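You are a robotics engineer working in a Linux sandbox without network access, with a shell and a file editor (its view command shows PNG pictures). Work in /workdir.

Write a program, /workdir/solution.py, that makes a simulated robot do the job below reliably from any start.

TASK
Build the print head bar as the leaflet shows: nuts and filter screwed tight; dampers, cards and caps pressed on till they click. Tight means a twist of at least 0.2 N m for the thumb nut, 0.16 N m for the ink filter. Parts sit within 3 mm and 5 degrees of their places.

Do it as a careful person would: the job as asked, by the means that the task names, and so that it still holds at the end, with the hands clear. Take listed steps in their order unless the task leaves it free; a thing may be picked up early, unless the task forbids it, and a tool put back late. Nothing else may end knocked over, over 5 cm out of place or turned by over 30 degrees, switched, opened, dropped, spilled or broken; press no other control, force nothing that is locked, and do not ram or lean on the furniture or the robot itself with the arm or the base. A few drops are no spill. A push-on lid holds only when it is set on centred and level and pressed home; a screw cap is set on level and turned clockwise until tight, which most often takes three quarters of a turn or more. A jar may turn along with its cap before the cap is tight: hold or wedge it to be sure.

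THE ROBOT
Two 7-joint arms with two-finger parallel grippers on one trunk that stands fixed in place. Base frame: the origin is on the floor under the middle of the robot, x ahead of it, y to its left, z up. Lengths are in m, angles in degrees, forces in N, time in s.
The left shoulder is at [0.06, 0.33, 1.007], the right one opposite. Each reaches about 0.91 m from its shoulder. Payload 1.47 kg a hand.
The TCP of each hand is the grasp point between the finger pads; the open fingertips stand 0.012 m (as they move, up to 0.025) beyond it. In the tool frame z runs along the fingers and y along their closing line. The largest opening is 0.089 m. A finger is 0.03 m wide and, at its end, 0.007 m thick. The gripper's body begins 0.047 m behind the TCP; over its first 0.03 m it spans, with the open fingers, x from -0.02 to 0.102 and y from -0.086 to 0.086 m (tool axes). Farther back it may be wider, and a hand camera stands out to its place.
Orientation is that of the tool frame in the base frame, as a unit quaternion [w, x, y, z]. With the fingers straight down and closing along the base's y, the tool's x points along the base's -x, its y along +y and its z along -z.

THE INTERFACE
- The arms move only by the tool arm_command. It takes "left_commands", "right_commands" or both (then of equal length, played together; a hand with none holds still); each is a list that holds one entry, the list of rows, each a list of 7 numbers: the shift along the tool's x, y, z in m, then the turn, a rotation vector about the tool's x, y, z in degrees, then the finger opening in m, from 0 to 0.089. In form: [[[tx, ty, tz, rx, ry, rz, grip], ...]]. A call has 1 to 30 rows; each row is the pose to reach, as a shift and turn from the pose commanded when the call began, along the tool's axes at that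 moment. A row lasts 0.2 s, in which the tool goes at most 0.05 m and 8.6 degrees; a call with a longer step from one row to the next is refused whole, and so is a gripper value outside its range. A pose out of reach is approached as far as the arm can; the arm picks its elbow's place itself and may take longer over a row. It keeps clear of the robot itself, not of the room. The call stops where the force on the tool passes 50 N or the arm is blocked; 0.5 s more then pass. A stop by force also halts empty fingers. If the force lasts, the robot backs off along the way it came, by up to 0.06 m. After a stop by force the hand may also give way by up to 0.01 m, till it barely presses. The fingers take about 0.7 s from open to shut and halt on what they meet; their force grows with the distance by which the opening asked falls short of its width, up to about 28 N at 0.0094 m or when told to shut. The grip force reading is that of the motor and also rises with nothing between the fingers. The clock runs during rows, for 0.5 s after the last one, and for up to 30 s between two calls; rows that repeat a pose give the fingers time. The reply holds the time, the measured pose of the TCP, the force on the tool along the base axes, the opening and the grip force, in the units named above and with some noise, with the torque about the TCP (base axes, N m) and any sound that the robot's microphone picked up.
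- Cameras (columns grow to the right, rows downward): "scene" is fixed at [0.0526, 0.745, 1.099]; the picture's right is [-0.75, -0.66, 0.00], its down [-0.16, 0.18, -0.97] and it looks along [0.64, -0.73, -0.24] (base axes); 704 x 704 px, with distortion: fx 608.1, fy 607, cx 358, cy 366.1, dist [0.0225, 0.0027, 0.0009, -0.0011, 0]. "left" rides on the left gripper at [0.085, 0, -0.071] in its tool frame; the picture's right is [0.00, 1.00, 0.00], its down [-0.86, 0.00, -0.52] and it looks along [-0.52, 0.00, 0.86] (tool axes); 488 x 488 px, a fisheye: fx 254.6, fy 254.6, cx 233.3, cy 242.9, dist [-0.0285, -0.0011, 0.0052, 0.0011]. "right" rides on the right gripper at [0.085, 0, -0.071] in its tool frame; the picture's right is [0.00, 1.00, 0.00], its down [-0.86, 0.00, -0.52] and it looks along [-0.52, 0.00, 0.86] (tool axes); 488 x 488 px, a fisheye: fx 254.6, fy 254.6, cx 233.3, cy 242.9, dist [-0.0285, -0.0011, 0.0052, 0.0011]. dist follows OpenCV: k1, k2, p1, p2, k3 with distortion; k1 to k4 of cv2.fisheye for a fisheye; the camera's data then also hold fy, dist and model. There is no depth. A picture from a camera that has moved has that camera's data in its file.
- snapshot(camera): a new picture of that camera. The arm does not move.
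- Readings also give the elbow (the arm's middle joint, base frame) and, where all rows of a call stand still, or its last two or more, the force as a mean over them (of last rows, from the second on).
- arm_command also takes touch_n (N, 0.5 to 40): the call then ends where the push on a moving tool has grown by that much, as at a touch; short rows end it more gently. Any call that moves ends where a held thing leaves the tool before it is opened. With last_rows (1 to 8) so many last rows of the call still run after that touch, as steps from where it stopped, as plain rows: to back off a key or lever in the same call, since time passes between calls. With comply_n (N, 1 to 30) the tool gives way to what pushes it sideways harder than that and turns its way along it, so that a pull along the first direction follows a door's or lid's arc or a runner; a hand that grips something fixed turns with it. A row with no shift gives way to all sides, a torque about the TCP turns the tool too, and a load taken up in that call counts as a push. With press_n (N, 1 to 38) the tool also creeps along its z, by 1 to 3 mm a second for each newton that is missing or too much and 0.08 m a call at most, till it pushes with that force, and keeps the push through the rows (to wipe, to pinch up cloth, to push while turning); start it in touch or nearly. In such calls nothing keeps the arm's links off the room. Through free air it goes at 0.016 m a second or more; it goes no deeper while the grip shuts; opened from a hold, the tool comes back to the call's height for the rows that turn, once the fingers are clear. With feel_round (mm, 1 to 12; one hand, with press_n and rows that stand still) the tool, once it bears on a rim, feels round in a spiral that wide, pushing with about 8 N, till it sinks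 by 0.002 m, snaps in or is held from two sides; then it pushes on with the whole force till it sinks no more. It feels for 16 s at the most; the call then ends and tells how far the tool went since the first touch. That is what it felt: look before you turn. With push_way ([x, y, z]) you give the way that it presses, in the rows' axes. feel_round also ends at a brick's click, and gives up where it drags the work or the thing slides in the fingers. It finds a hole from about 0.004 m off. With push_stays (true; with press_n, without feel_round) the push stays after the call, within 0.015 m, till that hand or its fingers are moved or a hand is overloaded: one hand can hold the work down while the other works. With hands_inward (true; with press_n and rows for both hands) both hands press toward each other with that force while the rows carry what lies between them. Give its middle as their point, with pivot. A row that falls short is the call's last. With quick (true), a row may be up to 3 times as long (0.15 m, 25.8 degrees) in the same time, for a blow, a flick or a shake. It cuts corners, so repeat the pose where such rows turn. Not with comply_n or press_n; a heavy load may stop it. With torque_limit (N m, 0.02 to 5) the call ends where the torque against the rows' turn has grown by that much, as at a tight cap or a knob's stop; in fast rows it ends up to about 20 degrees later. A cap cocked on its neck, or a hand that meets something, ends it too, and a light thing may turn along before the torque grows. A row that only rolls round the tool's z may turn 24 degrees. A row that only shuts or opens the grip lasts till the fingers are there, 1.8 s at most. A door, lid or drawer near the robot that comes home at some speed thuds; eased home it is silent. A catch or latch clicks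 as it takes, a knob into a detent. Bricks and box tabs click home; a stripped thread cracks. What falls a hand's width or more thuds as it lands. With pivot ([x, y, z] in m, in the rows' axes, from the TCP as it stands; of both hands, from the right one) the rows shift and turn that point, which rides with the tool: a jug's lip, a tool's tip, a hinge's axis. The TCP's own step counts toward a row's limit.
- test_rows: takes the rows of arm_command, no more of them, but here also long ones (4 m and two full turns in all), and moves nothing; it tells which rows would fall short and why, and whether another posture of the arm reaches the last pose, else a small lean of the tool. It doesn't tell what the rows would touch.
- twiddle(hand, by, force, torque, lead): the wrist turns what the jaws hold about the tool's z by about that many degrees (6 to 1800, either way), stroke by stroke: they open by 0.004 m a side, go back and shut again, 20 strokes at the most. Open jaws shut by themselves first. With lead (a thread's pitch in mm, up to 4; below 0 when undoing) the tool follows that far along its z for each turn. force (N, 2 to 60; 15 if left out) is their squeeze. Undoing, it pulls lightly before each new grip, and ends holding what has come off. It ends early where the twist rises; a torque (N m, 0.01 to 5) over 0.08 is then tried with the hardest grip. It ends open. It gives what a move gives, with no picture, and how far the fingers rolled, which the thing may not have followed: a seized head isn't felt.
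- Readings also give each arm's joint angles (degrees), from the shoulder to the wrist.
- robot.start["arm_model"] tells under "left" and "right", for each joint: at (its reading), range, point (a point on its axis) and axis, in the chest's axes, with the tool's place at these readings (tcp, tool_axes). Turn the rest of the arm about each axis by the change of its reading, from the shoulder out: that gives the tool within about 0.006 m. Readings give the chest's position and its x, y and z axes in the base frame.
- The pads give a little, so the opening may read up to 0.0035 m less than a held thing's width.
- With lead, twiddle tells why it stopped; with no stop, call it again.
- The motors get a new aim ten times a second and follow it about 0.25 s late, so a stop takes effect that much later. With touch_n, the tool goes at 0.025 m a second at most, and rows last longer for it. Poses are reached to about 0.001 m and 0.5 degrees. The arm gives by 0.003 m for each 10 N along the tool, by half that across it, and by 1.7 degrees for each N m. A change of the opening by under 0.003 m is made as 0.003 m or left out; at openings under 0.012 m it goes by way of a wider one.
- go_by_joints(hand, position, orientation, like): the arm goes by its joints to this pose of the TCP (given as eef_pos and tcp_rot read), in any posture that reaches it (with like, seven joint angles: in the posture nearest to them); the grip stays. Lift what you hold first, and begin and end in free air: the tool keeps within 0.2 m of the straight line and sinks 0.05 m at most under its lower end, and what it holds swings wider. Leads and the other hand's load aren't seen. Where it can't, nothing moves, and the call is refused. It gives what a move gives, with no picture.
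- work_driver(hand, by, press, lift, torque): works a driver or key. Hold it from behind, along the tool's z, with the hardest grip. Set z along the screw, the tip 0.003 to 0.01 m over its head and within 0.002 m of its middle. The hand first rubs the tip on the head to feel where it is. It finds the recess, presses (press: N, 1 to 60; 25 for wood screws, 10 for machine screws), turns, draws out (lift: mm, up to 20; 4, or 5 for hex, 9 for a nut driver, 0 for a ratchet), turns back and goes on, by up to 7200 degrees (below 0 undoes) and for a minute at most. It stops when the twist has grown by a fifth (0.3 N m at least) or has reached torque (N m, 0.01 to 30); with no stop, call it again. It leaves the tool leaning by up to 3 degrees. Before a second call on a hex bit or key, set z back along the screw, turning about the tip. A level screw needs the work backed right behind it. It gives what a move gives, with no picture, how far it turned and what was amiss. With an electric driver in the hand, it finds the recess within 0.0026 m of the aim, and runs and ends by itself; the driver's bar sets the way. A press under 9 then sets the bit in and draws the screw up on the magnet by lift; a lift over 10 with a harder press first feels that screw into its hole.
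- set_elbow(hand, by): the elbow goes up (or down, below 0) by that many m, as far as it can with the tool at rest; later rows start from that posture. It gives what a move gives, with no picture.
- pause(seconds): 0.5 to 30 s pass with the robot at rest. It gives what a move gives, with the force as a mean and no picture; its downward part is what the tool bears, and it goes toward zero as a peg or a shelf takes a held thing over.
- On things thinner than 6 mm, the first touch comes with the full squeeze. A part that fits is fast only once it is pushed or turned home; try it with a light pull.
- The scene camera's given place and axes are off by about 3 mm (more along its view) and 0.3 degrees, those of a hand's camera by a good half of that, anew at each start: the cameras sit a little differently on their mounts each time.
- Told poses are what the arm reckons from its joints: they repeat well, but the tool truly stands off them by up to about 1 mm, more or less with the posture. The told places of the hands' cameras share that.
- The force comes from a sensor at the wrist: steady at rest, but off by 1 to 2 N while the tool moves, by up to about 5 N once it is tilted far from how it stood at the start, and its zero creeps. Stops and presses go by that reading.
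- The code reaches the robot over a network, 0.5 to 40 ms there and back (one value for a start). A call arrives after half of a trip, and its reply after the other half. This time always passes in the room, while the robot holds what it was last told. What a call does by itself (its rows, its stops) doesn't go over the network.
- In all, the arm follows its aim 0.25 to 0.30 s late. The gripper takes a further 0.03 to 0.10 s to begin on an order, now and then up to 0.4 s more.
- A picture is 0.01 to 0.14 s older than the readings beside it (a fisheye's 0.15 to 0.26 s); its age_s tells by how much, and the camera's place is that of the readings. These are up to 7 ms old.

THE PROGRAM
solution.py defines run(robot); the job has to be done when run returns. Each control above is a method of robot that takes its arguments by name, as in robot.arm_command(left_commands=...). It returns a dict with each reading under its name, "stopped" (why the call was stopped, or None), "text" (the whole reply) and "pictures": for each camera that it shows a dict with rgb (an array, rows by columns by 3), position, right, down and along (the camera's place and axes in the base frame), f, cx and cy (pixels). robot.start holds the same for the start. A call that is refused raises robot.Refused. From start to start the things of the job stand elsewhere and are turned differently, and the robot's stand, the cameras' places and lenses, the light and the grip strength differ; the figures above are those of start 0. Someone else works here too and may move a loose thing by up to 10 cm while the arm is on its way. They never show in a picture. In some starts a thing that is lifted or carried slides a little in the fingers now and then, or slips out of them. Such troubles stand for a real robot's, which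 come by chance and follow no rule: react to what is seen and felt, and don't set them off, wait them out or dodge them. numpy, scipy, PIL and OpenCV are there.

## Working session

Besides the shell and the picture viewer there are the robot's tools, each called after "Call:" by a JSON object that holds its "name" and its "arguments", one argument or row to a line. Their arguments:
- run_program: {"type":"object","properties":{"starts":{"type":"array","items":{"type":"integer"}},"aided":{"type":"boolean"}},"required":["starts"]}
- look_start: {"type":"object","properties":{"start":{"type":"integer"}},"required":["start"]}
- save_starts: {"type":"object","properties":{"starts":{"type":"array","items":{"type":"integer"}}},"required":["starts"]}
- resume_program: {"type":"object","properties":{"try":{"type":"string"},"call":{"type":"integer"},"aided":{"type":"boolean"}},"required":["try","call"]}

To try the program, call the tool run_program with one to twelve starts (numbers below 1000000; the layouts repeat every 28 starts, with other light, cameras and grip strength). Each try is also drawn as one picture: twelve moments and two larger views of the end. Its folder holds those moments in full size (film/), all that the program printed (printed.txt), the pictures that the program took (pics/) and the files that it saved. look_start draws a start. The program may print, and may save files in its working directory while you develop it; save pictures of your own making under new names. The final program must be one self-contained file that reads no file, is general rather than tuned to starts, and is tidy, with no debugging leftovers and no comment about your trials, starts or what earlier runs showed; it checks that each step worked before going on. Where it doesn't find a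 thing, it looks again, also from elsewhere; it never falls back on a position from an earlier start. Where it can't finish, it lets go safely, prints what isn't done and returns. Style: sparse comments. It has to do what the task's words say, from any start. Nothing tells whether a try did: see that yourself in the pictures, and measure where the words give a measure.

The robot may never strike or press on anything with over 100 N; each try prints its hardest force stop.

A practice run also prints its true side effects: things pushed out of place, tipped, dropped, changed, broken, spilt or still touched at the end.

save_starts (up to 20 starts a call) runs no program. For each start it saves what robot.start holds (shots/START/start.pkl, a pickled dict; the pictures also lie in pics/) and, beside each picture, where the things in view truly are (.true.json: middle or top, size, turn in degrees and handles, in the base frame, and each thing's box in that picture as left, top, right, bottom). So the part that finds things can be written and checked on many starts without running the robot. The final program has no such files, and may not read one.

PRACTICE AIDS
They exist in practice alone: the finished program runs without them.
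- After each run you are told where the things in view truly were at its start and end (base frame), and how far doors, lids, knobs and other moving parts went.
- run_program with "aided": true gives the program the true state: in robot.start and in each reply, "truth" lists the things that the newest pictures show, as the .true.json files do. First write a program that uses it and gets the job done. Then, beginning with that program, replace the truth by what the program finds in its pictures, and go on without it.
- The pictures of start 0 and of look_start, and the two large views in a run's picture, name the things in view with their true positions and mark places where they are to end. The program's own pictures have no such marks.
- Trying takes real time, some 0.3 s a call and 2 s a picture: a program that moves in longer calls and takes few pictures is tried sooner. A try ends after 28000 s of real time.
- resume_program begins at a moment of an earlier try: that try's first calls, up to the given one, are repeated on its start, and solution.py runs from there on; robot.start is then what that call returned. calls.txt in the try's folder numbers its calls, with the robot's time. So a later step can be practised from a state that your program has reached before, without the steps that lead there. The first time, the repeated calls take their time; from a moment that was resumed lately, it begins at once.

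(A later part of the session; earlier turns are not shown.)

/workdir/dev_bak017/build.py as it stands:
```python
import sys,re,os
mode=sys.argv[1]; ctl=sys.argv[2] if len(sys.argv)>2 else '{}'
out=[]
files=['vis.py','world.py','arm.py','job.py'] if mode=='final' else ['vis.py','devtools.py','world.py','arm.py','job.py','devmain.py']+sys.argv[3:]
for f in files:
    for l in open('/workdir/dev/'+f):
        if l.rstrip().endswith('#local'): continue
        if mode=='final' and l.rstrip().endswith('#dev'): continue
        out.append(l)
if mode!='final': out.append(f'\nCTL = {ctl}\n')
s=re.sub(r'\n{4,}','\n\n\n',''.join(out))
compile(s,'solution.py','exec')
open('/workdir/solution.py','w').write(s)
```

```bash
cd /workdir/dev; cat vis.py; cat devmain.py build.py hkd.py
```

```text
import copy
import functools

import cv2
import numpy as np
from scipy.ndimage import distance_transform_edt, maximum_filter, maximum_filter1d
from scipy.spatial import ConvexHull
from scipy.spatial.transform import Rotation

TABLE_Z = 0.74
UP = np.array([0.0, 0.0, 1.0])


# ---------------------------------------------------------------- poses

def pose(p=(0, 0, 0), rot=None):
    T = np.eye(4)
    T[:3, 3] = p
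    if rot is not None:
        T[:3, :3] = rot
    return T


def turn(axis, degrees):
    return Rotation.from_euler(axis, degrees, degrees=True).as_matrix()


def flat(x, y, z, yaw=0.0):
    return pose((x, y, z), turn('z', yaw))


def apply(T, points):
    return np.asarray(points, float) @ T[:3, :3].T + T[:3, 3]


def twist(v):
    """The pose for a shift in m and a rotation vector in radians."""
    return pose(v[:3], Rotation.from_rotvec(v[3:]).as_matrix())


def untwist(T):
    return np.r_[T[:3, 3], Rotation.from_matrix(T[:3, :3]).as_rotvec()]


def unit(v):
    return v / np.maximum(np.linalg.norm(v, axis=-1, keepdims=True), 1e-12)


def yaw_of(T):
    return float(np.degrees(np.arctan2(-T[0, 1], T[1, 1])))


inv = np.linalg.inv


# ---------------------------------------------------------------- shapes (written in mm)

COLOURS = dict(
    table=(110, 140, 158), black=(42, 44, 46), pad=(32, 33, 32), slot=(45, 55, 62), dark=(78, 78, 80),
    steel=(150, 148, 142), white=(185, 185, 178), socket=(225, 225, 212), green=(35, 105, 55),
    card=(22, 70, 38), red=(165, 45, 42), blue=(40, 75, 150), purple=(95, 50, 130),
    orange=(195, 110, 45), yellow=(185, 155, 35), brass=(130, 112, 42), rack=(70, 72, 76))


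class Solid:
    """A convex body of one colour; `edges` tells whether its outline is used for fitting."""

    def __init__(self, corners, colour, edges=True):
        self.corners = np.asarray(corners, float) / 1000
        self.planes = np.unique(ConvexHull(self.corners).equations.round(7), axis=0)
        self.colour = np.array(COLOURS[colour], float)
        self.edges = edges
        self.low, self.middle, self.high = self.corners.min(0), self.corners.mean(0), self.corners.max(0)
        self.radius = np.linalg.norm(self.corners - self.middle, axis=1).max()

    def distance(self, points):
        return (points @ self.planes[:, :3].T + self.planes[:, 3]).max(1)

    def entry(self, origin, rays):
        """How far each ray goes before it enters the solid."""
        out = np.full(len(rays), np.inf)
        to = self.middle - origin
        near = to @ to - (rays @ to) ** 2 < self.radius ** 2
        if near.any():
            slope = rays[near] @ self.planes[:, :3].T
            slope[np.abs(slope) < 1e-9] = 1e-9
            t = -(self.planes[:, :3] @ origin + self.planes[:, 3]) / slope
            first, last = np.where(slope < 0, t, 0).max(1), np.where(slope > 0, t, np.inf).min(1)
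            out[near] = np.where((first < last) & (first > 0), first, np.inf)
        return out


def box(dx, dy, z0, z1, colour, x=0.0, y=0.0, edges=True):
    return Solid([(x + a * dx / 2, y + b * dy / 2, z) for a in (-1, 1) for b in (-1, 1) for z in (z0, z1)],
                 colour, edges)


def drum(rings, colour, x=0.0, y=0.0, edges=True):
    """A round body from (height, diameter) pairs."""
    a = np.arange(24) * np.pi / 12
    return Solid([(x + 0.503 * d * np.cos(t), y + 0.503 * d * np.sin(t), z) for z, d in rings for t in a],
                 colour, edges)


def first_hit(bodies, origin, rays):
    """The solid that each ray meets first (an index into the flat list, -1 for none), and how far away."""
    depth, which, k = np.full(len(rays), np.inf), np.full(len(rays), -1), 0
    for solids, T in bodies:
        o, d = (origin - T[:3, 3]) @ T[:3, :3], rays @ T[:3, :3]
        for solid in solids:
            t = solid.entry(o, d)
            which[t < depth] = k
            depth = np.minimum(depth, t)
            k += 1
    return which, depth


def palette(bodies):
    return np.array([s.colour for solids, _ in bodies for s in solids] + [COLOURS['table']])


# ---------------------------------------------------------------- pictures

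MOUNT = pose((0.085, 0, -0.071), np.array([[0, 1, 0], [-0.8565, 0, -0.5162], [-0.5162, 0, 0.8565]]).T)


class View:
    """A picture of a hand camera. `mount` is the camera's true pose in its told pose."""

    def __init__(self, pic, mount=np.eye(4), fingers=()):
        self.told = pose(pic['position'], np.array([pic['right'], pic['down'], pic['along']]).T)
        self.tool = self.told @ inv(MOUNT)
        self.focal = np.array([pic['f'], pic['fy']])
        self.centre = np.array([pic['cx'], pic['cy']])
        self.k = pic['dist']
        self.remount(mount)
        self.rgb = np.asarray(pic['rgb'], np.float32)
        self.size = np.array(self.rgb.shape[1::-1])
        self.hand = (fingers, self.tool)
        self.balance()

    def remount(self, mount):
        self.T = self.told @ mount
        self.origin = self.T[:3, 3]

    def bend(self, angle):
        t = angle * angle
        return 1 + t * (self.k[0] + t * (self.k[1] + t * (self.k[2] + t * self.k[3])))

    def project(self, points):
        q = (points - self.origin) @ self.T[:3, :3]
        r = np.hypot(q[..., 0], q[..., 1]) + 1e-12
        angle = np.arctan2(r, q[..., 2])
        return q[..., :2] * (angle * self.bend(angle) / r)[..., None] * self.focal + self.centre

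    def rays(self, pixels):
        q = (np.asarray(pixels, float) - self.centre) / self.focal
        r = np.linalg.norm(q, axis=-1) + 1e-12
        angle = r
        for _ in range(5):
            angle = r / self.bend(angle)
        return np.concatenate([q * (np.sin(angle) / r)[..., None], np.cos(angle)[..., None]], -1) @ self.T[:3, :3].T

    def on_level(self, pixels, z):
        d = self.rays(pixels)
        return self.origin + d * ((z - self.origin[2]) / np.minimum(d[..., 2], -1e-3))[..., None]

    def shows(self, pixels, margin=6):
        """Inside the lens circle and not behind the gripper's body."""
        u, v = pixels[..., 0], pixels[..., 1]
        return ((u > margin) & (u < self.size[0] - margin) & (v > margin) & (v < 0.78 * self.size[1])
                & (np.linalg.norm(pixels - self.centre, axis=-1) < 0.52 * self.size[0] - margin))

    def sample(self, pixels):
        shape = pixels.shape[:-1]
        at = pixels.reshape(-1, 2).astype(np.float32)
        n = len(at)
        at = np.concatenate([at, np.zeros((-n % 1024, 2), np.float32)]).reshape(-1, 1024, 2)
        out = cv2.remap(self.rgb, at, None, cv2.INTER_LINEAR, borderMode=cv2.BORDER_REPLICATE)
        return out.reshape(-1, 3)[:n].reshape(*shape, 3)

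    def balance(self):
        """Scale the colours so that the bench top has its usual one."""
        grid = np.stack(np.meshgrid(*[np.arange(10, s, 8.0) for s in self.size]), -1).reshape(-1, 2)
        at, seen = self.on_level(grid, TABLE_Z), self.sample(grid)
        top = self.shows(grid) & (np.abs(at[:, 0] - 0.70) < 0.2) & (np.abs(at[:, 1]) < 0.55) & (seen.sum(1) > 150)
        if top.sum() > 30:
            blue = (seen[top, 2] - seen[top, 0]) / seen[top].sum(1)
            bench = seen[top][blue > 0.6 * np.percentile(blue, 90)]
            if len(bench) > 10:
                self.rgb = self.rgb * (COLOURS['table'] / np.median(bench, 0)).astype(np.float32)


class Outline:
    """Points on the visible outlines of a body, each with the colour step expected across it."""

    def __init__(self, view, solids, T, others=(), spacing=3.0):
        self.view = view
        eye = apply(inv(T), view.origin)
        points, tangents, owner = [np.zeros((0, 3))], [np.zeros((0, 3))], []
        self.index = []
        for k, solid in enumerate(solids):
            q = (apply(T, solid.corners) - view.origin)
            ahead = unit(q.mean(0))
            if not solid.edges or (q @ ahead).min() < 0.005:
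                continue
            right = unit(np.cross(view.T[:3, 1], ahead))
            plane = q @ np.array([right, np.cross(ahead, right)]).T / (q @ ahead)[:, None]
            ring = ConvexHull(plane).vertices
            path = solid.corners[np.r_[ring, ring[0]]]
            run = np.r_[0, np.cumsum(np.linalg.norm(np.diff(unit(path - eye), axis=0), axis=1))] * view.focal[0]
            n = max(8, int(run[-1] / spacing))
            at = (np.arange(n) + 0.5) * run[-1] / n
            i = np.searchsorted(run, at) - 1
            share = (at - run[i]) / (run[i + 1] - run[i])
            points.append(path[i] + share[:, None] * (path[i + 1] - path[i]))
            tangents.append(unit(path[i + 1] - path[i]))
            owner += [k] * n
            self.index += [(k, ring[a], ring[(a + 1) % len(ring)], s) for a, s in zip(i, share)]
        points, tangents, owner = np.vstack(points), np.vstack(tangents), np.array(owner, int)
        pixels = view.project(apply(T, points))
        along = unit(view.project(apply(T, points + 1e-4 * tangents)) - pixels)
        normals = along[:, ::-1] * (1, -1)
        bodies = [(solids, T), *others]
        colours = palette(bodies)
        hits, _ = first_hit(bodies, view.origin, np.vstack([view.rays(pixels + k * normals) for k in (-1, 1, 2.5)]))
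        inner, outer, beyond = hits.reshape(3, -1)
        a, b = colours[owner], colours[outer]
        # the colour mix that tells the two sides apart best, whatever their shading
        spread = 0.09 * (a[:, :, None] * a[:, None] + b[:, :, None] * b[:, None]) + 80 * np.eye(3)
        mix = np.linalg.solve(spread, (a - b)[..., None])[..., 0]
        keep = (view.shows(pixels) & (inner == owner) & (np.abs(b - colours[beyond]).max(1) < 20)
                & ((mix * (a - b)).sum(1) > 1.5))
        mix[(a.max(1) < 50) & (b.sum(1) > 300)] = -1
        self.points, self.normals, self.owner = points[keep], normals[keep], owner[keep]
        self.mix = mix[keep] / (mix * (a - b))[keep].sum(1, keepdims=True)
        self.index = np.array(self.index).reshape(-1, 4)[keep]

    def pixels(self, T):
        return self.view.project(apply(T, self.points))

    def steps(self, pixels, gap=1.3):
        """The colour step across the outline at these pixels, about 1 where it is as expected."""
        across = self.view.sample(pixels - gap * self.normals) - self.view.sample(pixels + gap * self.normals)
        return (across * self.mix).sum(-1)

    def search(self, T, reach):
        """Where the nearest strong edge lies for each point, and how well it shows."""
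        pixels = self.pixels(T)
        offsets = np.arange(-reach, reach + 0.01, 0.5)
        steps = self.steps(pixels + offsets[:, None, None] * self.normals, 1.0)
        peak = (steps[1:-1] >= steps[:-2]) & (steps[1:-1] > steps[2:])
        rank = np.where(peak, steps[1:-1] * (1 - 0.4 * (offsets[1:-1, None] / reach) ** 2), -1)
        i, n = rank.argmax(0) + 1, np.arange(len(pixels))
        before, top, after = steps[i - 1, n], steps[i, n], steps[i + 1, n]
        shift = offsets[i] + 0.25 * (before - after) / np.minimum(before - 2 * top + after, -1e-6)
        weight = np.where(rank.max(0) > 0.1, np.clip(top / 0.4, 0, 1), 0)
        return pixels + np.where(weight > 0, shift, 0)[:, None] * self.normals, weight

    def misfit(self, T, edges):
        return ((self.pixels(T) - edges) * self.normals).sum(1)


def solve(misfit, weight, x, prior, scale, rounds=4):
    """Robust least squares; `prior` holds each unknown's expected spread about zero."""
    for _ in range(rounds):
        r = misfit(x)
        J = np.stack([(misfit(x + e * 1e-3) - r) / 1e-3 for e in np.diag(prior)], 1)
        w = weight / (1 + (r / scale) ** 2) ** 2 / 1.5 ** 2
        x = x - prior * np.linalg.solve(J.T @ (J * w[:, None]) + np.eye(len(x)), J.T @ (w * r) + x / prior)
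    return x


def fit(views, solids, T, others, spread, pivot=(0, 0, 0), reaches=(5, 3, 2)):
    """Refine a body's pose. `spread`: how far it may be off along (mm) and about (degrees) its axes.
    Gives the pose and the share of its outline that shows."""
    prior = np.r_[np.array(spread[:3]) / 1000, np.radians(spread[3:])] + 1e-7
    before, after = T @ pose(pivot), inv(pose(pivot))
    x = np.zeros(6)

    def misfit(v):
        return np.concatenate([o.misfit(before @ twist(v) @ after, e) for o, e in zip(outlines, edges)])

    for reach in reaches:
        outlines = [Outline(view, solids, T, [view.hand, *others]) for view in views]
        outlines = [o for o in outlines if len(o.points) >= 8]
        if not outlines:
            return T, 0.0
        edges, weights = zip(*[o.search(T, reach) for o in outlines])
        weight = np.concatenate(weights)
        x = solve(misfit, weight, x, prior, reach / 3)
        T = before @ twist(x) @ after
    return T, float(np.mean(np.minimum(2 * weight, 1) * (np.abs(misfit(x)) < 1.5)))


def resembles(seen, colour):
    """Whether pixels have this colour, under any shading."""
    colour = np.asarray(colour, float)
    grey, own_grey = seen.mean(-1), colour.mean(-1)
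    tint, own_tint = seen - grey[..., None], colour - own_grey[..., None]
    strength = np.linalg.norm(own_tint, axis=-1)
    along = (tint * unit(own_tint)).sum(-1)
    across = np.linalg.norm(tint - along[..., None] * unit(own_tint), axis=-1)
    glare = np.clip((seen.max(-1) - 195) / 25, 0, 1)
    hue = (across < 4 + (0.17 + 0.25 * glare) * along) & (along > 0.35 * strength * np.clip(grey / own_grey, 0.5, 1))
    plain = np.linalg.norm(tint - own_tint, axis=-1) < 10 + 0.08 * grey
    return np.where(strength > 25, hue, plain & (grey > 0.5 * own_grey) & (grey < 1.5 * own_grey + 45))


def likeness(view, solids, T, others):
    """The share of a body's area that shows in its own colours."""
    corners = view.project(apply(T, np.vstack([s.corners for s in solids])))
    axes = [np.linspace(lo, hi, 24) for lo, hi in zip(corners.min(0), corners.max(0))]
    grid = np.stack(np.meshgrid(*axes), -1).reshape(-1, 2)
    grid = grid[view.shows(grid)]
    if not len(grid):
        return 0.0
    hit, _ = first_hit([(solids, T), view.hand, *others], view.origin, view.rays(grid))
    own = np.isin(hit, [k for k, s in enumerate(solids) if s.edges])
    if own.sum() < 10:
        return 0.0
    return float(resembles(view.sample(grid[own]), np.array([s.colour for s in solids])[hit[own]]).mean())


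def sweep(view, solids, rest, others, spots, yaws, under=()):
    """For each spot on the bench, the best outline score of a body resting there, and its yaw."""
    best, best_yaw = np.full(len(spots), -1.0), np.zeros(len(spots))
    tiles = np.floor(spots[:, :2] / 0.04)
    for tile in np.unique(tiles, axis=0):
        here = np.flatnonzero((tiles == tile).all(1))
        middle = spots[here].mean(0)
        gap = np.clip(0.0017 * view.focal[0] / np.linalg.norm(middle - view.origin), 1.3, 4)
        for k, yaw in enumerate(yaws):
            if k % 4 == 0:
                T = flat(*middle, np.mean(yaws[k:k + 4])) @ rest
                outline = Outline(view, solids, T, [(under, T), view.hand, *others], spacing=2 * gap)
            if len(outline.points) < 10:
                continue
            points = apply(flat(0, 0, 0, yaw) @ rest, outline.points)
            score = np.clip(outline.steps(view.project(points + spots[here, None]), gap), -0.3, 0.8).mean(1)
            better = score > best[here]
            best[here[better]], best_yaw[here[better]] = score[better], yaw
    return best, best_yaw
KINDS = {k.name: k for k in PARTS}
class _Stop(Exception): pass
def _state(job):
    return dict(plate=job.plate, loose=[(t.kind.name, t.T, t.quality, t.stray) for t in job.loose], filled=[s.filled for s in job.seats],
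                racks=[([k.name for k in PARTS if k.rack == r][0], T) for r, T in job.racks], lost=job.lost,
                loads=[a.load and (a.load.kind.name, a.load.T, a.span) for a in job.arms],
                arms=[(a.mount, a.skew, a.grip) for a in job.arms], busy=job.busy.side if job.busy else None)
_states = {}
def save_state(job, arm=None, seat=None, goal=None):
    _states[_N.calls] = dict(_state(job), side=arm and arm.side, seat=seat and _SEATS.index(seat), goal=goal)
    pickle.dump(_states, open('states.pkl', 'wb')); note(f'  STATE {_N.calls}')
def begin(job, seat):
    k = _SEATS.index(seat)
    note(f'==== seat {k} {seat.kind.name} t={_N.clock}'); save_state(job)
    if k >= CTL.get('until', 99) or _N.clock > CTL.get('limit', 3500): raise _Stop
def work_on(job, only):
    for k in only:
        seat = job.seats[k]
        job.persist(lambda: job.fill(seat), lambda: seat.filled, CTL.get('tries', 8))
def run(robot):
    global _SEATS
    robot = Counted(robot)
    job = Job(robot); _SEATS = list(job.seats); st = None
    try:
        if 'resume' in CTL:
            import glob
            folder, call = CTL['resume']
            st = pickle.load(open(glob.glob(f'/workdir/runs/{folder}*')[0] + '/states.pkl', 'rb'))[call]
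            _N.calls = call
            job.plate = st['plate']; job.loose = [Thing(KINDS[n], *r) for n, *r in st['loose']]
            job.racks = [(KINDS[n].rack, T) for n, T in st.get('racks', [])]; job.lost = st.get('lost')
            for s, f in zip(job.seats, st['filled']): s.filled = f
            for a, (m, sk, g), load in zip(job.arms, st['arms'], st.get('loads', [None] * 2)):
                a.mount, a.skew, a.grip = m, sk, g
                if load: a.hold(KINDS[load[0]], *load[1:])
                if a.side == st['busy']: job.busy = a
                a.read(robot.pause(seconds=0.5))
            job.ready = True
        else:
            job.get_ready()
        if 'hook' in CTL: globals()[CTL['hook']](job, st)
        if 'only' in CTL: work_on(job, CTL['only'])
        else: job.work()
    except _Stop: pass
    except Exception:
        import traceback; note(traceback.format_exc()); print(traceback.format_exc()[-600:])
    note('END', _N.clock); print('unfilled', [k for k, s in enumerate(job.seats) if not s.filled])
import sys,re,os
mode=sys.argv[1]; ctl=sys.argv[2] if len(sys.argv)>2 else '{}'
out=[]
files=['vis.py','world.py','stray.py','arm.py','job.py'] if mode=='final' else ['vis.py','devtools.py','world.py','stray.py','arm.py','job.py','devmain.py']+sys.argv[3:]
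for f in files:
    for l in open('/workdir/dev/'+f):
        if l.rstrip().endswith('#local'): continue
        if mode=='final' and l.rstrip().endswith('#dev'): continue
        out.append(l)
if mode!='final': out.append(f'\nCTL = {ctl}\n')
s=re.sub(r'\n{4,}','\n\n\n',''.join(out))
compile(s,'solution.py','exec')
open('/workdir/solution.py','w').write(s)
def drop_test(job, st):
    import re
    n = int(re.search(r'start(\d+)', os.getcwd())[1])
    rng = np.random.default_rng(n + CTL.get('salt', 0))
    groups = CTL['groups']; g = n % len(groups)
    CTL['only'], drops = groups[g]; drops = list(drops)
    orig = Job.aim
    def aim(self, arm, seat):
        k = _SEATS.index(seat)
        if k in drops:
            drops.remove(k)
            goal, a, f = home(arm, self.plate @ seat.T), arm.tool, rng.uniform(*CTL.get('frac', (0, 0.95)))
            def at(f):
                T = pose((goal[:3, 3] - a[:3, 3]) * f) @ a @ twist(np.r_[0, 0, 0, untwist(inv(a) @ goal)[3:] * f])
                low = apply(T @ arm.load.T, arm.load.kind.corners)[:, 2].min()
                over = gap(apply(T @ arm.load.T, arm.load.kind.corners) * (1, 1, 0) + (0, 0, 0.76), self.built()[:1]) < 0.04
                return raised(T, TABLE_Z + (0.095 if over else 0.072) - low)
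            self.travel(arm, at(f))
            nxt = at(min(1, f + 0.03 / np.linalg.norm((goal - a)[:2, 3]))); nxt[2, 3] = arm.tool[2, 3]
            note(f'! DROP f={f:.2f} at', (arm.part[:3, 3] * 1000).round())
            load, arm.load = arm.load, None
            arm.move(nxt, step=0.011, settle=0, grip=arm.opening + 0.008)
            arm.jaws(0)
            raise Slip(load.kind, arm.tool[:3, 3])
        return orig(self, arm, seat)
    Job.aim = aim
```

```bash
cd /workdir/dev; cat world.py; cat devtools.py; cat sm.py lg.sh
```

```text
from vis import *  #local


# ---------------------------------------------------------------- the things of the job (mm, z up from the foot)

DECK, MANIFOLD, SOCKET = 26.5, 48.7, 37.4
PORT_X, SOCKET_X, ROW_X, STUD_Y = -57.8, 52.9, 17.4, 118.0
HEAD_SLOTS = [(ROW_X, -22), (ROW_X, 66), (-ROW_X, -66), (-ROW_X, 22)]
SOCKET_YS = (66, 22, -22, -66)
PORT_YS = dict(blue=-85, red=-45, purple=-5, orange=35, yellow=85)


def plate_solids():
    solids = [box(25.5, 189, DECK, DECK + 2, 'green', SOCKET_X), box(23.6, 209, DECK, MANIFOLD, 'dark', PORT_X),
              box(147.5, 269.5, DECK - 8, DECK, 'steel', edges=False), box(147.5, 269.5, DECK, DECK + 0.02, 'steel')]
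    solids += [box(14.9, 46.7, DECK, DECK + 0.05, 'slot', x, y) for x, y in HEAD_SLOTS]
    for y in SOCKET_YS:
        solids += [box(10.9, 36, DECK + 2, SOCKET, 'socket', SOCKET_X, y),
                   box(3.5, 26.4, SOCKET, SOCKET + 0.05, 'dark', SOCKET_X, y)]
    for colour in ('blue', 'red', 'purple', 'orange'):
        solids.append(drum([(MANIFOLD, 20.8), (MANIFOLD + 0.05, 20.8)], colour, PORT_X, PORT_YS[colour]))
    for colour, size, height, shade in (('blue', 5, 9, 'steel'), ('red', 5, 9, 'steel'), ('yellow', 9, 8, 'steel'),
                                        ('purple', 14, 0.1, 'black'), ('orange', 12, 0.1, 'black')):
        solids.append(drum([(MANIFOLD, size), (MANIFOLD + height, size)], shade, PORT_X, PORT_YS[colour], False))
    for y in (-STUD_Y, STUD_Y):
        solids += [drum([(DECK, 14), (DECK + 3.6, 14)], 'steel', 0, y, False),
                   drum([(DECK, 5.5), (DECK + 19.5, 5.5)], 'steel', 0, y, False)]
    return solids


def knob(foot, foot_colour, z0, z1, size, bevel, colour, foot_shows=True):
    return [drum([(z0, size - 2.5), (z0 + 1.3, size), (z1 - bevel, size), (z1, size - 2 * bevel)], colour),
            drum([(0, foot), (z0, foot)], foot_colour, edges=foot_shows)]


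class Kind:
    """A kind of part. The jaws close along its y, on `width`, with their tips `grip` above its foot.
    `key` is a point of its first solid to look for; `rack` is what it stands in, `lift` above the bench.
    `solids` is its look from above while it stands, `shape` its look from any side."""

    def __init__(self, name, solids, width, grip, key, yaws=(0,), rack=(), lift=0.0, play=7, shape=None):
        self.name, self.solids, self.rack, self.yaws = name, solids, list(rack), list(yaws)
        self.width, self.grip, self.lift, self.play = width / 1000, grip / 1000, lift / 1000, play / 1000
        self.shape = shape or [copy.copy(s) for s in solids]
        for solid in self.shape:
            solid.edges = True
        self.key = np.array(key) / 1000
        self.round = len(self.yaws) == 1
        self.corners = np.vstack([s.corners for s in self.shape])
        self.half = np.abs(self.corners[:, :2]).max(0)
        self.height = self.corners[:, 2].max()


HALF_TURN = range(-90, 90, 5)
PLATE = Kind('base plate', plate_solids(), 0, 0, (SOCKET_X, 0, DECK + 2), range(-30, 30, 2))
NIPPLE = drum([(36.4, 4.4), (43.2, 4.4), (44.2, 3.4)], 'white')
HEAD = Kind('print head', [NIPPLE, box(17.2, 45.2, 27, 36.4, 'black'), box(17.2, 45.2, 16.3, 27, 'black', edges=False),
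                           box(25.6, 51.8, 16.25, 16.3, 'steel'), box(25.6, 51.8, 12.7, 16.25, 'rack', edges=False)],
            46, 24.5, (0, 0, 43), HALF_TURN, [box(40, 80, -6, 8, 'rack', edges=False)], 6, 4,
            [NIPPLE, box(17.2, 45.2, 16.3, 36.4, 'black'), box(25.6, 51.8, 12.7, 16.3, 'steel'),
             box(13, 45, 0, 12.7, 'brass')])
BRIDGE = Kind('clamp bridge',
              [Solid([(a * x, b * 7.4, z) for a in (-1, 1) for b in (-1, 1) for x, z in ((90, 7), (50, 33.7))], 'red'),
               box(254.5, 14.8, 0, 7, 'red')], 15, 24.5, (0, 0, 33), range(-90, 90, 2), play=6)
NUT = Kind('thumb nut', knob(13.4, 'brass', 16, 29.3, 25.0, 1.4, 'brass'), 25, 17, (0, 0, 28))
DAMPER = Kind('ink damper', [drum([(20.6, 13.2), (23.9, 13.2), (24.6, 11.8)], 'black'),
                             drum([(0, 15.9), (20, 15.9), (20.6, 14.7)], 'white')], 16, 8, (0, 0, 24.5))
CARD = Kind('driver card', [box(3.1, 35.8, 8.4, 47.6, 'card'), box(9.2, 22.5, 22, 43, 'card'),
                            box(12.1, 19.7, 24, 42.6, 'steel', edges=False),
                            box(1.6, 24, 0, 8.4, 'brass', edges=False)],
            36.3, 26, (0, 0, 47), HALF_TURN, [box(36, 66, -6, 8, 'rack', edges=False)], 6, 2.5)
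BLUE_CAP = Kind('blue cap', knob(14, 'steel', 11, 28, 17.4, 1.7, 'blue', False), 17.5, 13, (0, 0, 26))
RED_CAP = Kind('red cap', knob(14, 'steel', 11, 28, 17.4, 1.7, 'red', False), 17.5, 13, (0, 0, 26))
HOLDER = [drum([(-6, 44), (14, 44)], 'rack', edges=False)]
SENSOR = Kind('level sensor', knob(12, 'steel', 21.2, 40, 16.4, 1.4, 'purple', False), 16.5, 25, (0, 0, 38),
              rack=HOLDER, lift=6)
HEATER = Kind('ink heater', knob(10, 'steel', 21.4, 43.8, 14.6, 1.3, 'orange', False), 15, 26, (0, 0, 42),
              rack=HOLDER, lift=6)
FILTER = Kind('ink filter', knob(23, 'black', 6, 41.3, 29.4, 3.7, 'yellow'), 29.5, 18, (0, 0, 39))
PARTS = HEAD, BRIDGE, NUT, DAMPER, CARD, BLUE_CAP, RED_CAP, SENSOR, HEATER, FILTER


class Thing:
    """A part and its pose. A stray one does not stand on the bench or in its rack."""

    def __init__(self, kind, T, quality=1.0, stray=False):
        self.kind, self.T, self.quality, self.stray = kind, T, quality, stray

    @property
    def at(self):
        return self.T[:3, 3]

    @property
    def body(self):
        return self.kind.shape if self.stray else self.kind.solids + self.kind.rack, self.T

    def overlaps(self, other):
        return any((np.abs(apply(inv(a.T), b.at)[:2]) < a.kind.half + 0.8 * b.kind.half.min()).all()
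                   for a, b in ((self, other), (other, self)))


class Seat:
    """A part's place on the plate. The part meets the rim `rim` above it and, once it is in, comes to rest at most
    `entry` above it, from where it is pressed till it clicks or twisted to `torque`."""

    def __init__(self, kind, x, y, z, rim, entry, clicks=False, torque=0.0):
        self.kind, self.T = kind, flat(x / 1000, y / 1000, z / 1000, 90 * (kind is BRIDGE))
        self.rim, self.entry, self.clicks, self.torque = rim / 1000, entry / 1000, clicks, torque
        self.filled, self.fast = False, not (clicks or torque)


def leaflet():
    """The seats in the order of the leaflet's steps."""
    return ([Seat(HEAD, x, y, DECK - 12.9, 13, 8) for x, y in HEAD_SLOTS]
            + [Seat(BRIDGE, 0, 0, DECK + 4.8, 18, 7)]
            + [Seat(NUT, 0, y, DECK + 12.2, 11.4, 9.4, torque=0.28) for y in (STUD_Y, -STUD_Y)]
            + [Seat(DAMPER, x, y, DECK + 24.9, 7.3, 4.5, True) for x, y in HEAD_SLOTS]
            + [Seat(CARD, SOCKET_X, y, SOCKET - 5.1, 7, 9, True) for y in SOCKET_YS]
            + [Seat(BLUE_CAP, PORT_X, PORT_YS['blue'], MANIFOLD + 0.7, 9.7, 6.5, True),
               Seat(RED_CAP, PORT_X, PORT_YS['red'], MANIFOLD + 0.7, 9.7, 6.5, True),
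               Seat(SENSOR, PORT_X, PORT_YS['purple'], MANIFOLD - 21, 22, 10),
               Seat(HEATER, PORT_X, PORT_YS['orange'], MANIFOLD - 21, 22, 10),
               Seat(FILTER, PORT_X, PORT_YS['yellow'], MANIFOLD + 0.9, 9, 7, torque=0.23)])


def fingertip(opening):
    """How far the fingertips stand beyond the TCP."""
    return 0.0248 - 0.056 + np.sqrt(0.056 ** 2 - (opening / 2 - 0.0085) ** 2)


def fingers(opening):
    tip, w, solids = 1000 * fingertip(opening), 500 * opening + 0.05, []
    for s in (1, -1):
        solids += [box(30, 5.8, tip - 42, tip, 'pad', 0, s * (w + 4.36)),
                   box(29.4, 1.46, tip - 41, tip, 'pad', 0, s * (w + 0.73)),
                   box(15.3, 6.55, tip - 42, tip - 10.1, 'pad', 0, s * (w + 10.53)),
                   Solid([(x, s * (w + y), tip - z) for x in (-14, 14)
                          for y, z in ((0, 36), (16, 36), (50, 64), (50, 75), (0, 75))], 'pad', edges=False)]
    return solids


PALM = [box(40, 100, -77, -47, 'pad', edges=False), drum([(-220, 92), (-77, 92)], 'white', edges=False),
        box(36, 40, -92, -50, 'pad', 85, edges=False)]
BENCH = [box(3000, 3000, -1000, 0, 'table')], pose(UP * TABLE_Z)


@functools.lru_cache(maxsize=None)
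def hand_points(opening):
    """Points on the fingers, their links, the palm and the camera."""
    tip, w = 1000 * fingertip(opening), 500 * opening
    pad = [(y, z) for y in (0, 7.3) for z in (0, 5, 10, 16, 23, 30, 40)]
    back = [(13.8, z) for z in (10, 16, 23, 30)]
    link = (16, 36), (17, 44), (24, 51), (31, 57), (40, 61), (49, 64), (49, 72)
    points = [(x * half, s * (w + y), tip - z) for half, n, profile in ((15, 9, pad), (7.7, 5, back), (14, 3, link))
              for x in np.linspace(-1, 1, n) for y, z in profile for s in (-1, 1)]
    return np.vstack([np.array(points) / 1000, *[s.corners[s.corners[:, 2] > -0.1] for s in PALM]])


def way_in(tool):
    """The direction from which the jaws come over a thing: as near to straight up as their tilt allows."""
    return unit(UP - tool[2, 1] * tool[:3, 1])


def gap(points, bodies):
    """The least distance between these points and these bodies."""
    least = 0.05
    for solids, T in bodies:
        local = apply(inv(T), points)
        low, high = local.min(0) - least, local.max(0) + least
        for s in solids:
            if (s.high > low).all() and (s.low < high).all():
                least = min(least, s.distance(local).min())
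    return least


def clearance(tool, opening, bodies):
    """The least distance between the hand and these bodies on its way down to a pose."""
    points = apply(tool, hand_points(opening))
    return gap(np.vstack([points, points + 0.008 * way_in(tool)]), bodies)


def detect(view, kind, others, plate=None, near=None, within=0.0, most=6):
    """The things of this kind that a picture shows standing on the bench."""
    x, y = np.meshgrid(np.arange(0.474, 0.88, 0.002), np.arange(-0.56, 0.56, 0.002))
    spots = np.stack([x.ravel(), y.ravel(), np.full(x.size, TABLE_Z + kind.lift)], 1)
    if near is not None:
        spots = spots[np.linalg.norm(spots[:, :2] - near[:2], axis=1) < within]
    if plate is not None:
        spots = spots[(np.abs(apply(inv(plate), spots)[:, :2]) > PLATE.half + 0.004).any(1)]
    if len(spots):
        pixels = view.project(spots + kind.key * UP)
        spots = spots[view.shows(pixels) & resembles(view.sample(pixels), kind.solids[0].colour)]
    if not len(spots):
        return []
    rest = pose(kind.key * (-1, -1, 0))
    score, yaw = sweep(view, kind.solids, rest, others, spots, kind.yaws, kind.rack)
    found = []
    for _ in range(most):
        k = score.argmax()
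        if score[k] < 0.2:
            break
        T = flat(*spots[k], yaw[k]) @ rest
        around = [(kind.rack, T), *others]
        T, shown = fit([view], kind.solids, T, around, (3, 3, 0, 0, 0, 0 if kind.round else 5))
        alike = likeness(view, kind.solids, T, around)
        corners = apply(T, kind.corners)
        bare = first_hit([view.hand], view.origin, unit(corners - view.origin))[0] < 0
        whole = (view.shows(view.project(corners)) * (0.4 + 0.6 * bare)).mean()
        found.append(Thing(kind, T, shown * np.sqrt(alike) * whole))
        found[-1].parts = shown, alike, score[k]  #dev
        score[np.linalg.norm(spots - spots[k], axis=1) < 0.016] = -1
    return found


def calibrate(views, plate):
    """The camera's true mount and the plate's pose, from views that show the plate and the fingers."""
    prior = np.r_[[0.003] * 3, [0.004] * 3, 0.005, 0.005, 0.001, 0.02, [0.0003] * 3 * len(views)]
    x = np.zeros(len(prior))

    def poses(v):
        for view, slack in zip(views, v[10:].reshape(-1, 3)):
            view.remount(twist(v[:6]))
            yield pose(slack) @ plate @ twist(np.r_[v[6:9], 0, 0, v[9]])
            yield view.tool

    def misfit(v):
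        return np.concatenate([o.misfit(T, e) for o, T, e in zip(outlines, poses(v), edges)])

    for reach in (9, 6, 4, 3, 2):
        now = list(poses(x))
        outlines = []
        for view, T in zip(views, now[::2]):
            outlines += [Outline(view, PLATE.solids, T, [view.hand]), Outline(view, *view.hand, [(PLATE.solids, T)])]
        edges, weights = zip(*[o.search(T, reach) for o, T in zip(outlines, now)])
        x = solve(misfit, np.concatenate(weights), x, prior, reach / 3)
    shown = np.mean(np.concatenate(weights) * (np.abs(misfit(x)) < 1))
    return twist(x[:6]), plate @ twist(np.r_[x[6:9], 0, 0, x[9]]), shown
import pickle, time, os
np.set_printoptions(precision=2, suppress=True, linewidth=200)
_log = open('log.txt', 'w', buffering=1)
_views = []
class _N: calls = 0; pics = 0; clock = 0
def note(*a): print(*a, file=_log)
def _extra(r):
    keys = ('clock', 'left_', 'right_', 'chest', 'left joints', 'right joints')
    return ' | '.join(l for l in r['text'].split('\n') if not l.startswith(keys))
def trace(arm, r):
    T = arm.tool
    _N.clock = r.get('clock', 0)
    note(f"    [{_N.calls}] t={_N.clock} {arm.side[0]} p={(T[:3,3]*1000).round(1)} F={arm.force} M={r[arm.side+'_wrist_torque']} w={arm.opening*1000:.1f} g={r[arm.side+'_gripper_force']} j={np.round(r[arm.side+'_joint angles']).astype(int)}", r['stopped'] or '', _extra(r))
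def keep(arm, view):
    _views.append(dict(n=_N.pics, call=_N.calls, side=arm.side, mount=arm.mount.copy(), opening=arm.opening, told=arm.told.copy()))
    note(f'    [{_N.calls}] picture {_N.pics}')
    _N.pics += 1
    pickle.dump(_views, open('views.pkl', 'wb'))
class Counted:
    def __init__(s, robot): s._r = robot; s.start = robot.start; s.Refused = robot.Refused
    def __getattr__(s, k):
        f = getattr(s._r, k)
        def g(**kw):
            _N.calls += 1
            return f(**kw)
        return g
def ps(T): return f'{(T[:3,3]*1000).round(1)} yaw {yaw_of(T):.1f} tilt {np.degrees(np.arccos(min(1,abs(T[2,2])))):.1f}'
def ds(T): v = untwist(T); return f'{(v[:3]*1000).round(2)} {np.degrees(v[3:]).round(1)}'
def mark(view_tag, n=1, **kw):
    if 'bodies' in kw: kw['bodies'] = [([(s.corners, s.colour) for s in solids], T) for solids, T in kw['bodies']]
    for k, v in enumerate(_views[-n:]): v.setdefault('marks', []).append((view_tag, dict(kw, n=n) if k == 0 else dict(things=kw['things'])))
    pickle.dump(_views, open('views.pkl', 'wb'))
# sm.py RUN [seatfrom seatto] [-a]: one line per seat attempt; without -a only attempts with events
import sys,glob,re
ALL='-a' in sys.argv; A=[a for a in sys.argv if a!='-a']
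def short(t):
    t=re.sub(r'study [a-z ]+ at \S+ pics (\d+):',r'S\1',t); t=re.sub(r'(q\S+) \[.*',r'\1',t)
    t=re.sub(r'(\d)\.(?=[\] ])',r'\1',t); t=re.sub(r'pinch (\S+) (\S+) second (.)\w+ \[.*\] yaw \S+ tilt (\S+)',r'pinch \1 w\2 \3 tilt \4',t)
    t=re.sub(r'inspect (\[.*?\] \[.*?\] \S+).*',r'insp \1',t); t=re.sub(r'(\.\d)\d+(?=[\] ])(?=[^q]*\])',r'\1',t)
    return re.sub(r' +',' ',t).replace('[ ','[').replace(' ]',']')
for d in sorted(glob.glob(f'/workdir/runs/{A[1]}*')):
    print('#',d.split('/')[-1]); line=''; call=0; side=''; out=[]
    for l in open(d+'/log.txt'):
        m=re.match(r'    \[(\d+)\]( t=\S+ (.))?',l)
        if m:
            call=int(m[1]); side=m[3] or side
            if 'out of reach' in l and 'REACH' not in line: line+=' REACH'
            if 'fingers rolled' in l: line+=' tw'+re.search(r'rolled: (\S+)\.0',l)[1]+('T' if 'rose to the torque' in l else '')
            continue
        if l.startswith('===='):
            out.append(line); w=l.split(); line=f'{w[2]:>2} {w[-2][:4]} c{call}'
        elif l.startswith('hop'): line+=' '+l.split()[4]
        elif l.startswith('plan'): w=l.split(); line=re.sub(r' P\S*$','',line)+f' P{w[1]}/{w[2]}/{float(w[3])*1000:.0f}'
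        elif l.startswith('pressed'): w=re.findall(r'-?\d+\.\d*',l); line+=f" {'snap' if 'True' in l else 'NOSNAP'}{float(w[2]):.0f}N"
        elif l.startswith('final height'): line+=f' {side}={l.split()[-1]}'
        elif l.startswith('SETBACK'): line+=f" <{re.sub('the |ink |of |driver |print |clamp |thumb |level ','',l[8:].strip())} c{call}>"
        elif l.startswith('Traceback'): line+=' CRASH'
        elif l.startswith('! '): line+=' {'+short(l[2:].strip())+'}'
    out.append(line)
    lo,hi=(int(A[2]),int(A[3])) if len(A)>2 else (0,99)
    ev=lambda o: ALL or re.search(r'[<{]|NOSNAP|REACH|CRASH|\d \d+\.\d -?\d+\.\d -?\d',o)
    print('\n'.join(o[:420] for o in out if o.strip() and ev(o) and (not o.split()[0].isdigit() or lo<=int(o.split()[0])<=hi)))
#!/bin/bash
# lg.sh RUN FROM TO : calls FROM..TO of the log, shortened
awk -v a=$2 -v b=$3 '/^    \[/{n=substr($1,2)+0} n>=a&&n<=b' /workdir/runs/$1*/log.txt | sed -E 's/ j=\[[^]]*\]//; s/the commanded pose[^|]*//g; s/  +/ /g; s/stopped in (row [0-9]+) \([a-z]+ hand\): /\1 /g; s/the force on the tool changed by as much as was asked/TOUCH/g; s/([0-9]\.[0-9]{2})[0-9]+/\1/g' | cut -c1-${4:-300}
```

```bash
cd /workdir/dev; sed -n 290,450p job.py
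```

```text
            self.unwind(arm)
        else:
            raise Setback(f'the {arm.side} arm does not get there')
        if path[-1][2, 3] > goal[2, 3] + 0.002 and arm.move(goal, step=0.005, touch_n=10):
            arm.rise(0.02)
            self.snags.append(goal)
            raise Setback(f'the {arm.side} hand met something on its way down')

    # ------------------------------------------------------------ picking up

    def hazard(self, here, opening, others):
        """The cost of a pick pose for the little room that it leaves, and for having failed there before."""
        if clearance(here, opening, [BENCH]) < 0:
            return np.inf
        snags = sum(np.linalg.norm((here - T)[:2, 3]) < 0.012 and apart(here, T)[1] < 25 for T in self.snags)
        room = clearance(here, opening, others)
        return 1000 * max(0.0, 0.004 - room) + 10 * (room < 0) + 3 * snags

    def plan(self, arm, thing, goal, upright=False):
        """The best grasp from the top that reaches both the thing and its goal: (cost, grasp, pick pose)."""
        kind, best = thing.kind, (np.inf, None, None)
        others, usual = self.bodies(but=thing), usual_heading(arm, kind)
        for base, grasp in grasps(arm, kind, goal, self.built(), upright):
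            for heading in range(-75, 76, 15) if kind.round else (usual,):
                here, cost = grasp.on(thing.T, heading), base + 0.01 * abs(heading - usual)
                if cost < best[0] and arm.stretch(here) < REACH and here[2, 2] < -0.62:
                    cost += self.hazard(here, kind.width + 2 * kind.play, others)
                    best = min(best, (cost, grasp, here), key=lambda plan: plan[0])
        return best

    @staticmethod
    def lookout(arm, thing, here):
        """A pose near a grasp from which the camera sees the whole thing aslant, out of the glare."""
        rot = attitude(0, 0) if thing.kind is BRIDGE else here[:3, :3]
        T = pose((*here[:2, 3], TABLE_Z + 0.105), rot)
        ahead = unit(rot[:, 0] * (1, 1, 0))
        offset = ahead @ ((T @ MOUNT)[:3, 3] - thing.at)
        beyond = pose(ahead * max(0.0, 0.07 - offset)) @ T
        if offset > 0.05 and arm.stretch(beyond) < REACH + 0.006:
            return beyond
        T[:3, :3] = attitude(heading_of(T), max(25, lean_of(T)))
        return pose(-ahead * (0.075 + ahead @ ((T @ MOUNT)[:3, 3] - thing.at))) @ T

    def sight(self, arm, thing):
        """Look for a thing where it was last seen and around there."""
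        view = arm.look()
        self.loose.remove(thing)
        same = [t for t in self.scan(view, thing.at, 0.12, thing.kind) if t.kind is thing.kind]
        if not same:
            self.lost = thing.at
            self.misses.append(thing.at)
            raise Setback(f'the {thing.kind.name} is not where it was')
        return min(same, key=lambda t: np.linalg.norm(t.at - thing.at))

    def way_out(self, thing):
        """The shift that brings a part out from under the plate's edge."""
        local = apply(inv(self.plate) @ thing.T, thing.kind.corners)
        depth = PLATE.half + 0.003 - np.abs(local[:, :2])
        under = (depth > 0).all(1) & (local[:, 2] < (DECK - 8) / 1000)
        if not thing.stray or not under.any():
            return np.zeros(3)
        axis = depth[under].max(0).argmin()
        return self.plate[:3, axis] * np.sign(local[under, axis].mean()) * depth[under, axis].max()

    def take(self, arm, thing, here, width, play):
        """Close the jaws on a thing at this pose and lift it."""
        kind, way = thing.kind, way_in(here)
        top = (apply(thing.T, kind.corners) @ way).max() - (apply(here, hand_points(width)) @ way).min()
        self.travel(arm, pose(way * (min(top, 0.04) + 0.008)) @ here, min(OPEN, width + 2 * play))
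        met = arm.move(here, step=0.003, touch_n=6)
        before = arm.tool
        note('tool off', ds(inv(here) @ arm.tool))  #dev
        if not met:
            arm.jaws(0)
        if met or abs(arm.opening + 0.0005 - width) > (0.006 if thing.stray else 0.003):
            arm.jaws(width + 2 * play)
            arm.rise(HOVER)
            self.snags += [here] * met
            if thing.stray or self.missed(thing):
                self.loose.remove(thing)
                self.lost = middle_of(thing)
            self.misses.append(thing.at)
            raise Setback(f'the fingers met something beside the {kind.name}' if met else f'the jaws missed the {kind.name}')
        held = inv(before) @ thing.T
        held[1, 3] = (inv(here) @ thing.T)[1, 3]
        self.loose.remove(thing)
        if kind.rack and not thing.stray:
            self.racks.append((kind.rack, thing.T))
        arm.hold(kind, held, min(width - 0.005, 0.7 * width))
        out = pose(self.way_out(thing)) @ arm.tool
        if arm.move(out, raised(out, 0.02), step=0.004, settle=0, **dict(touch_n=12) if thing.stray else {}):
            arm.release(play)
            arm.rise(HOVER)
            self.lost = thing.at
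            raise Setback(f'the {kind.name} is stuck')

    def pick(self, arm, thing, goal, upright=False):
        """Take a standing thing, after a close look."""
        kind = thing.kind
        for attempt in range(4):
            cost, grasp, here = self.plan(arm, thing, goal, upright)
            if grasp is None:
                raise Setback(f'the {kind.name} is out of reach')
            note('plan', round(cost, 2), grasp.lean, grasp.shift, ps(here), round(heading_of(here)), round(arm.stretch(here), 3))  #dev
            lookout = self.lookout(arm, thing, here)
            distance, angle = apart(arm.tool, lookout)
            if attempt and distance < 0.025 and angle < 35:
                break
            self.travel(arm, lookout, kind.width + 2 * kind.play)
            thing = self.sight(arm, thing)
        thing.T = here @ inv(grasp.hand)
        self.take(arm, thing, here, kind.width, kind.play)

    # ------------------------------------------------------------ setting down

    def free_spot(self, kind, rot=None, but=None):
        """A pose for a part on a clear place, if possible in front of the plate, where both arms reach."""
        rot = turn('z', 90 * (kind is BRIDGE)) if rot is None else rot
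        points, bodies = Skin(kind).points @ rot.T, self.bodies(but)
        points, foot = points - points.mean(0) * (1, 1, 0), -points.mean(0) * (1, 1, 0)
        level = TABLE_Z - (kind.corners @ rot[2]).min()

        def merit(spot):
            snags = sum(np.linalg.norm(T[:2, 3] - spot[:2]) < 0.03 for T in self.snags)
            return (min(0.03, gap(points + spot, bodies)) - 0.01 * snags - 0.05 * abs(spot[0] - 0.55)
                    - 0.01 * abs(spot[1]) - 0.05 * max(0.0, abs(spot[1]) - 0.15))

        spots = [(x, y, level) for x in np.arange(0.52, 0.6, 0.015) for y in np.arange(-0.42, 0.43, 0.02)]
        return pose(foot + max(spots, key=merit), rot)

    def set_down(self, arm, goal):
        """Lower the held part on the bench and let it go."""
        kind = arm.load.kind
        self.travel(arm, raised(goal, 0.012))
        arm.move(raised(goal, -0.008), step=0.0012, touch_n=3)
        T = arm.part
        if arm.tool[2, 3] > goal[2, 3] + 0.006 and not any(apart(goal, snag)[0] < 0.15 for snag in self.snags[-1:]):
            self.snags.append(goal)
            arm.rise(0.02)
            raise Setback(f'the {kind.name} met something on its way down')
        arm.release(0.005)
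        arm.rise(0.035)
        if tilt_of(T) < 5 and not kind.rack:
            self.loose.append(Thing(kind, flat(*T[:2, 3], TABLE_Z, yaw_of(T))))
        else:
            self.lost = apply(T, Skin(kind).middle)

    def put_aside(self, arm):
        """Lay the held part on a clear place, turned as it happens to be."""
        level = attitude(0, np.clip(lean_of(arm.tool), 0, 40))
        if tilt_of(pose(rot=level) @ arm.load.T) < 20:
            self.set_down(arm, home(arm, self.free_spot(arm.load.kind)))
        else:
            level = turn('z', usual_heading(arm, arm.load.kind)) @ level
            self.set_down(arm, self.free_spot(arm.load.kind, level @ arm.load.T[:3, :3]) @ inv(arm.load.T))

    # ------------------------------------------------------------ parts that have fallen

    def hand_over(self, giver, taker, second):
        """Pass the held part to the other hand, which takes it at the pose `second` in the part's frame."""
        kind, relative = giver.load.kind, giver.load.T @ second
```

```bash
cd /workdir/dev; python3 build.py dev "dict(limit=6000)"
```

```text
(no output)
```

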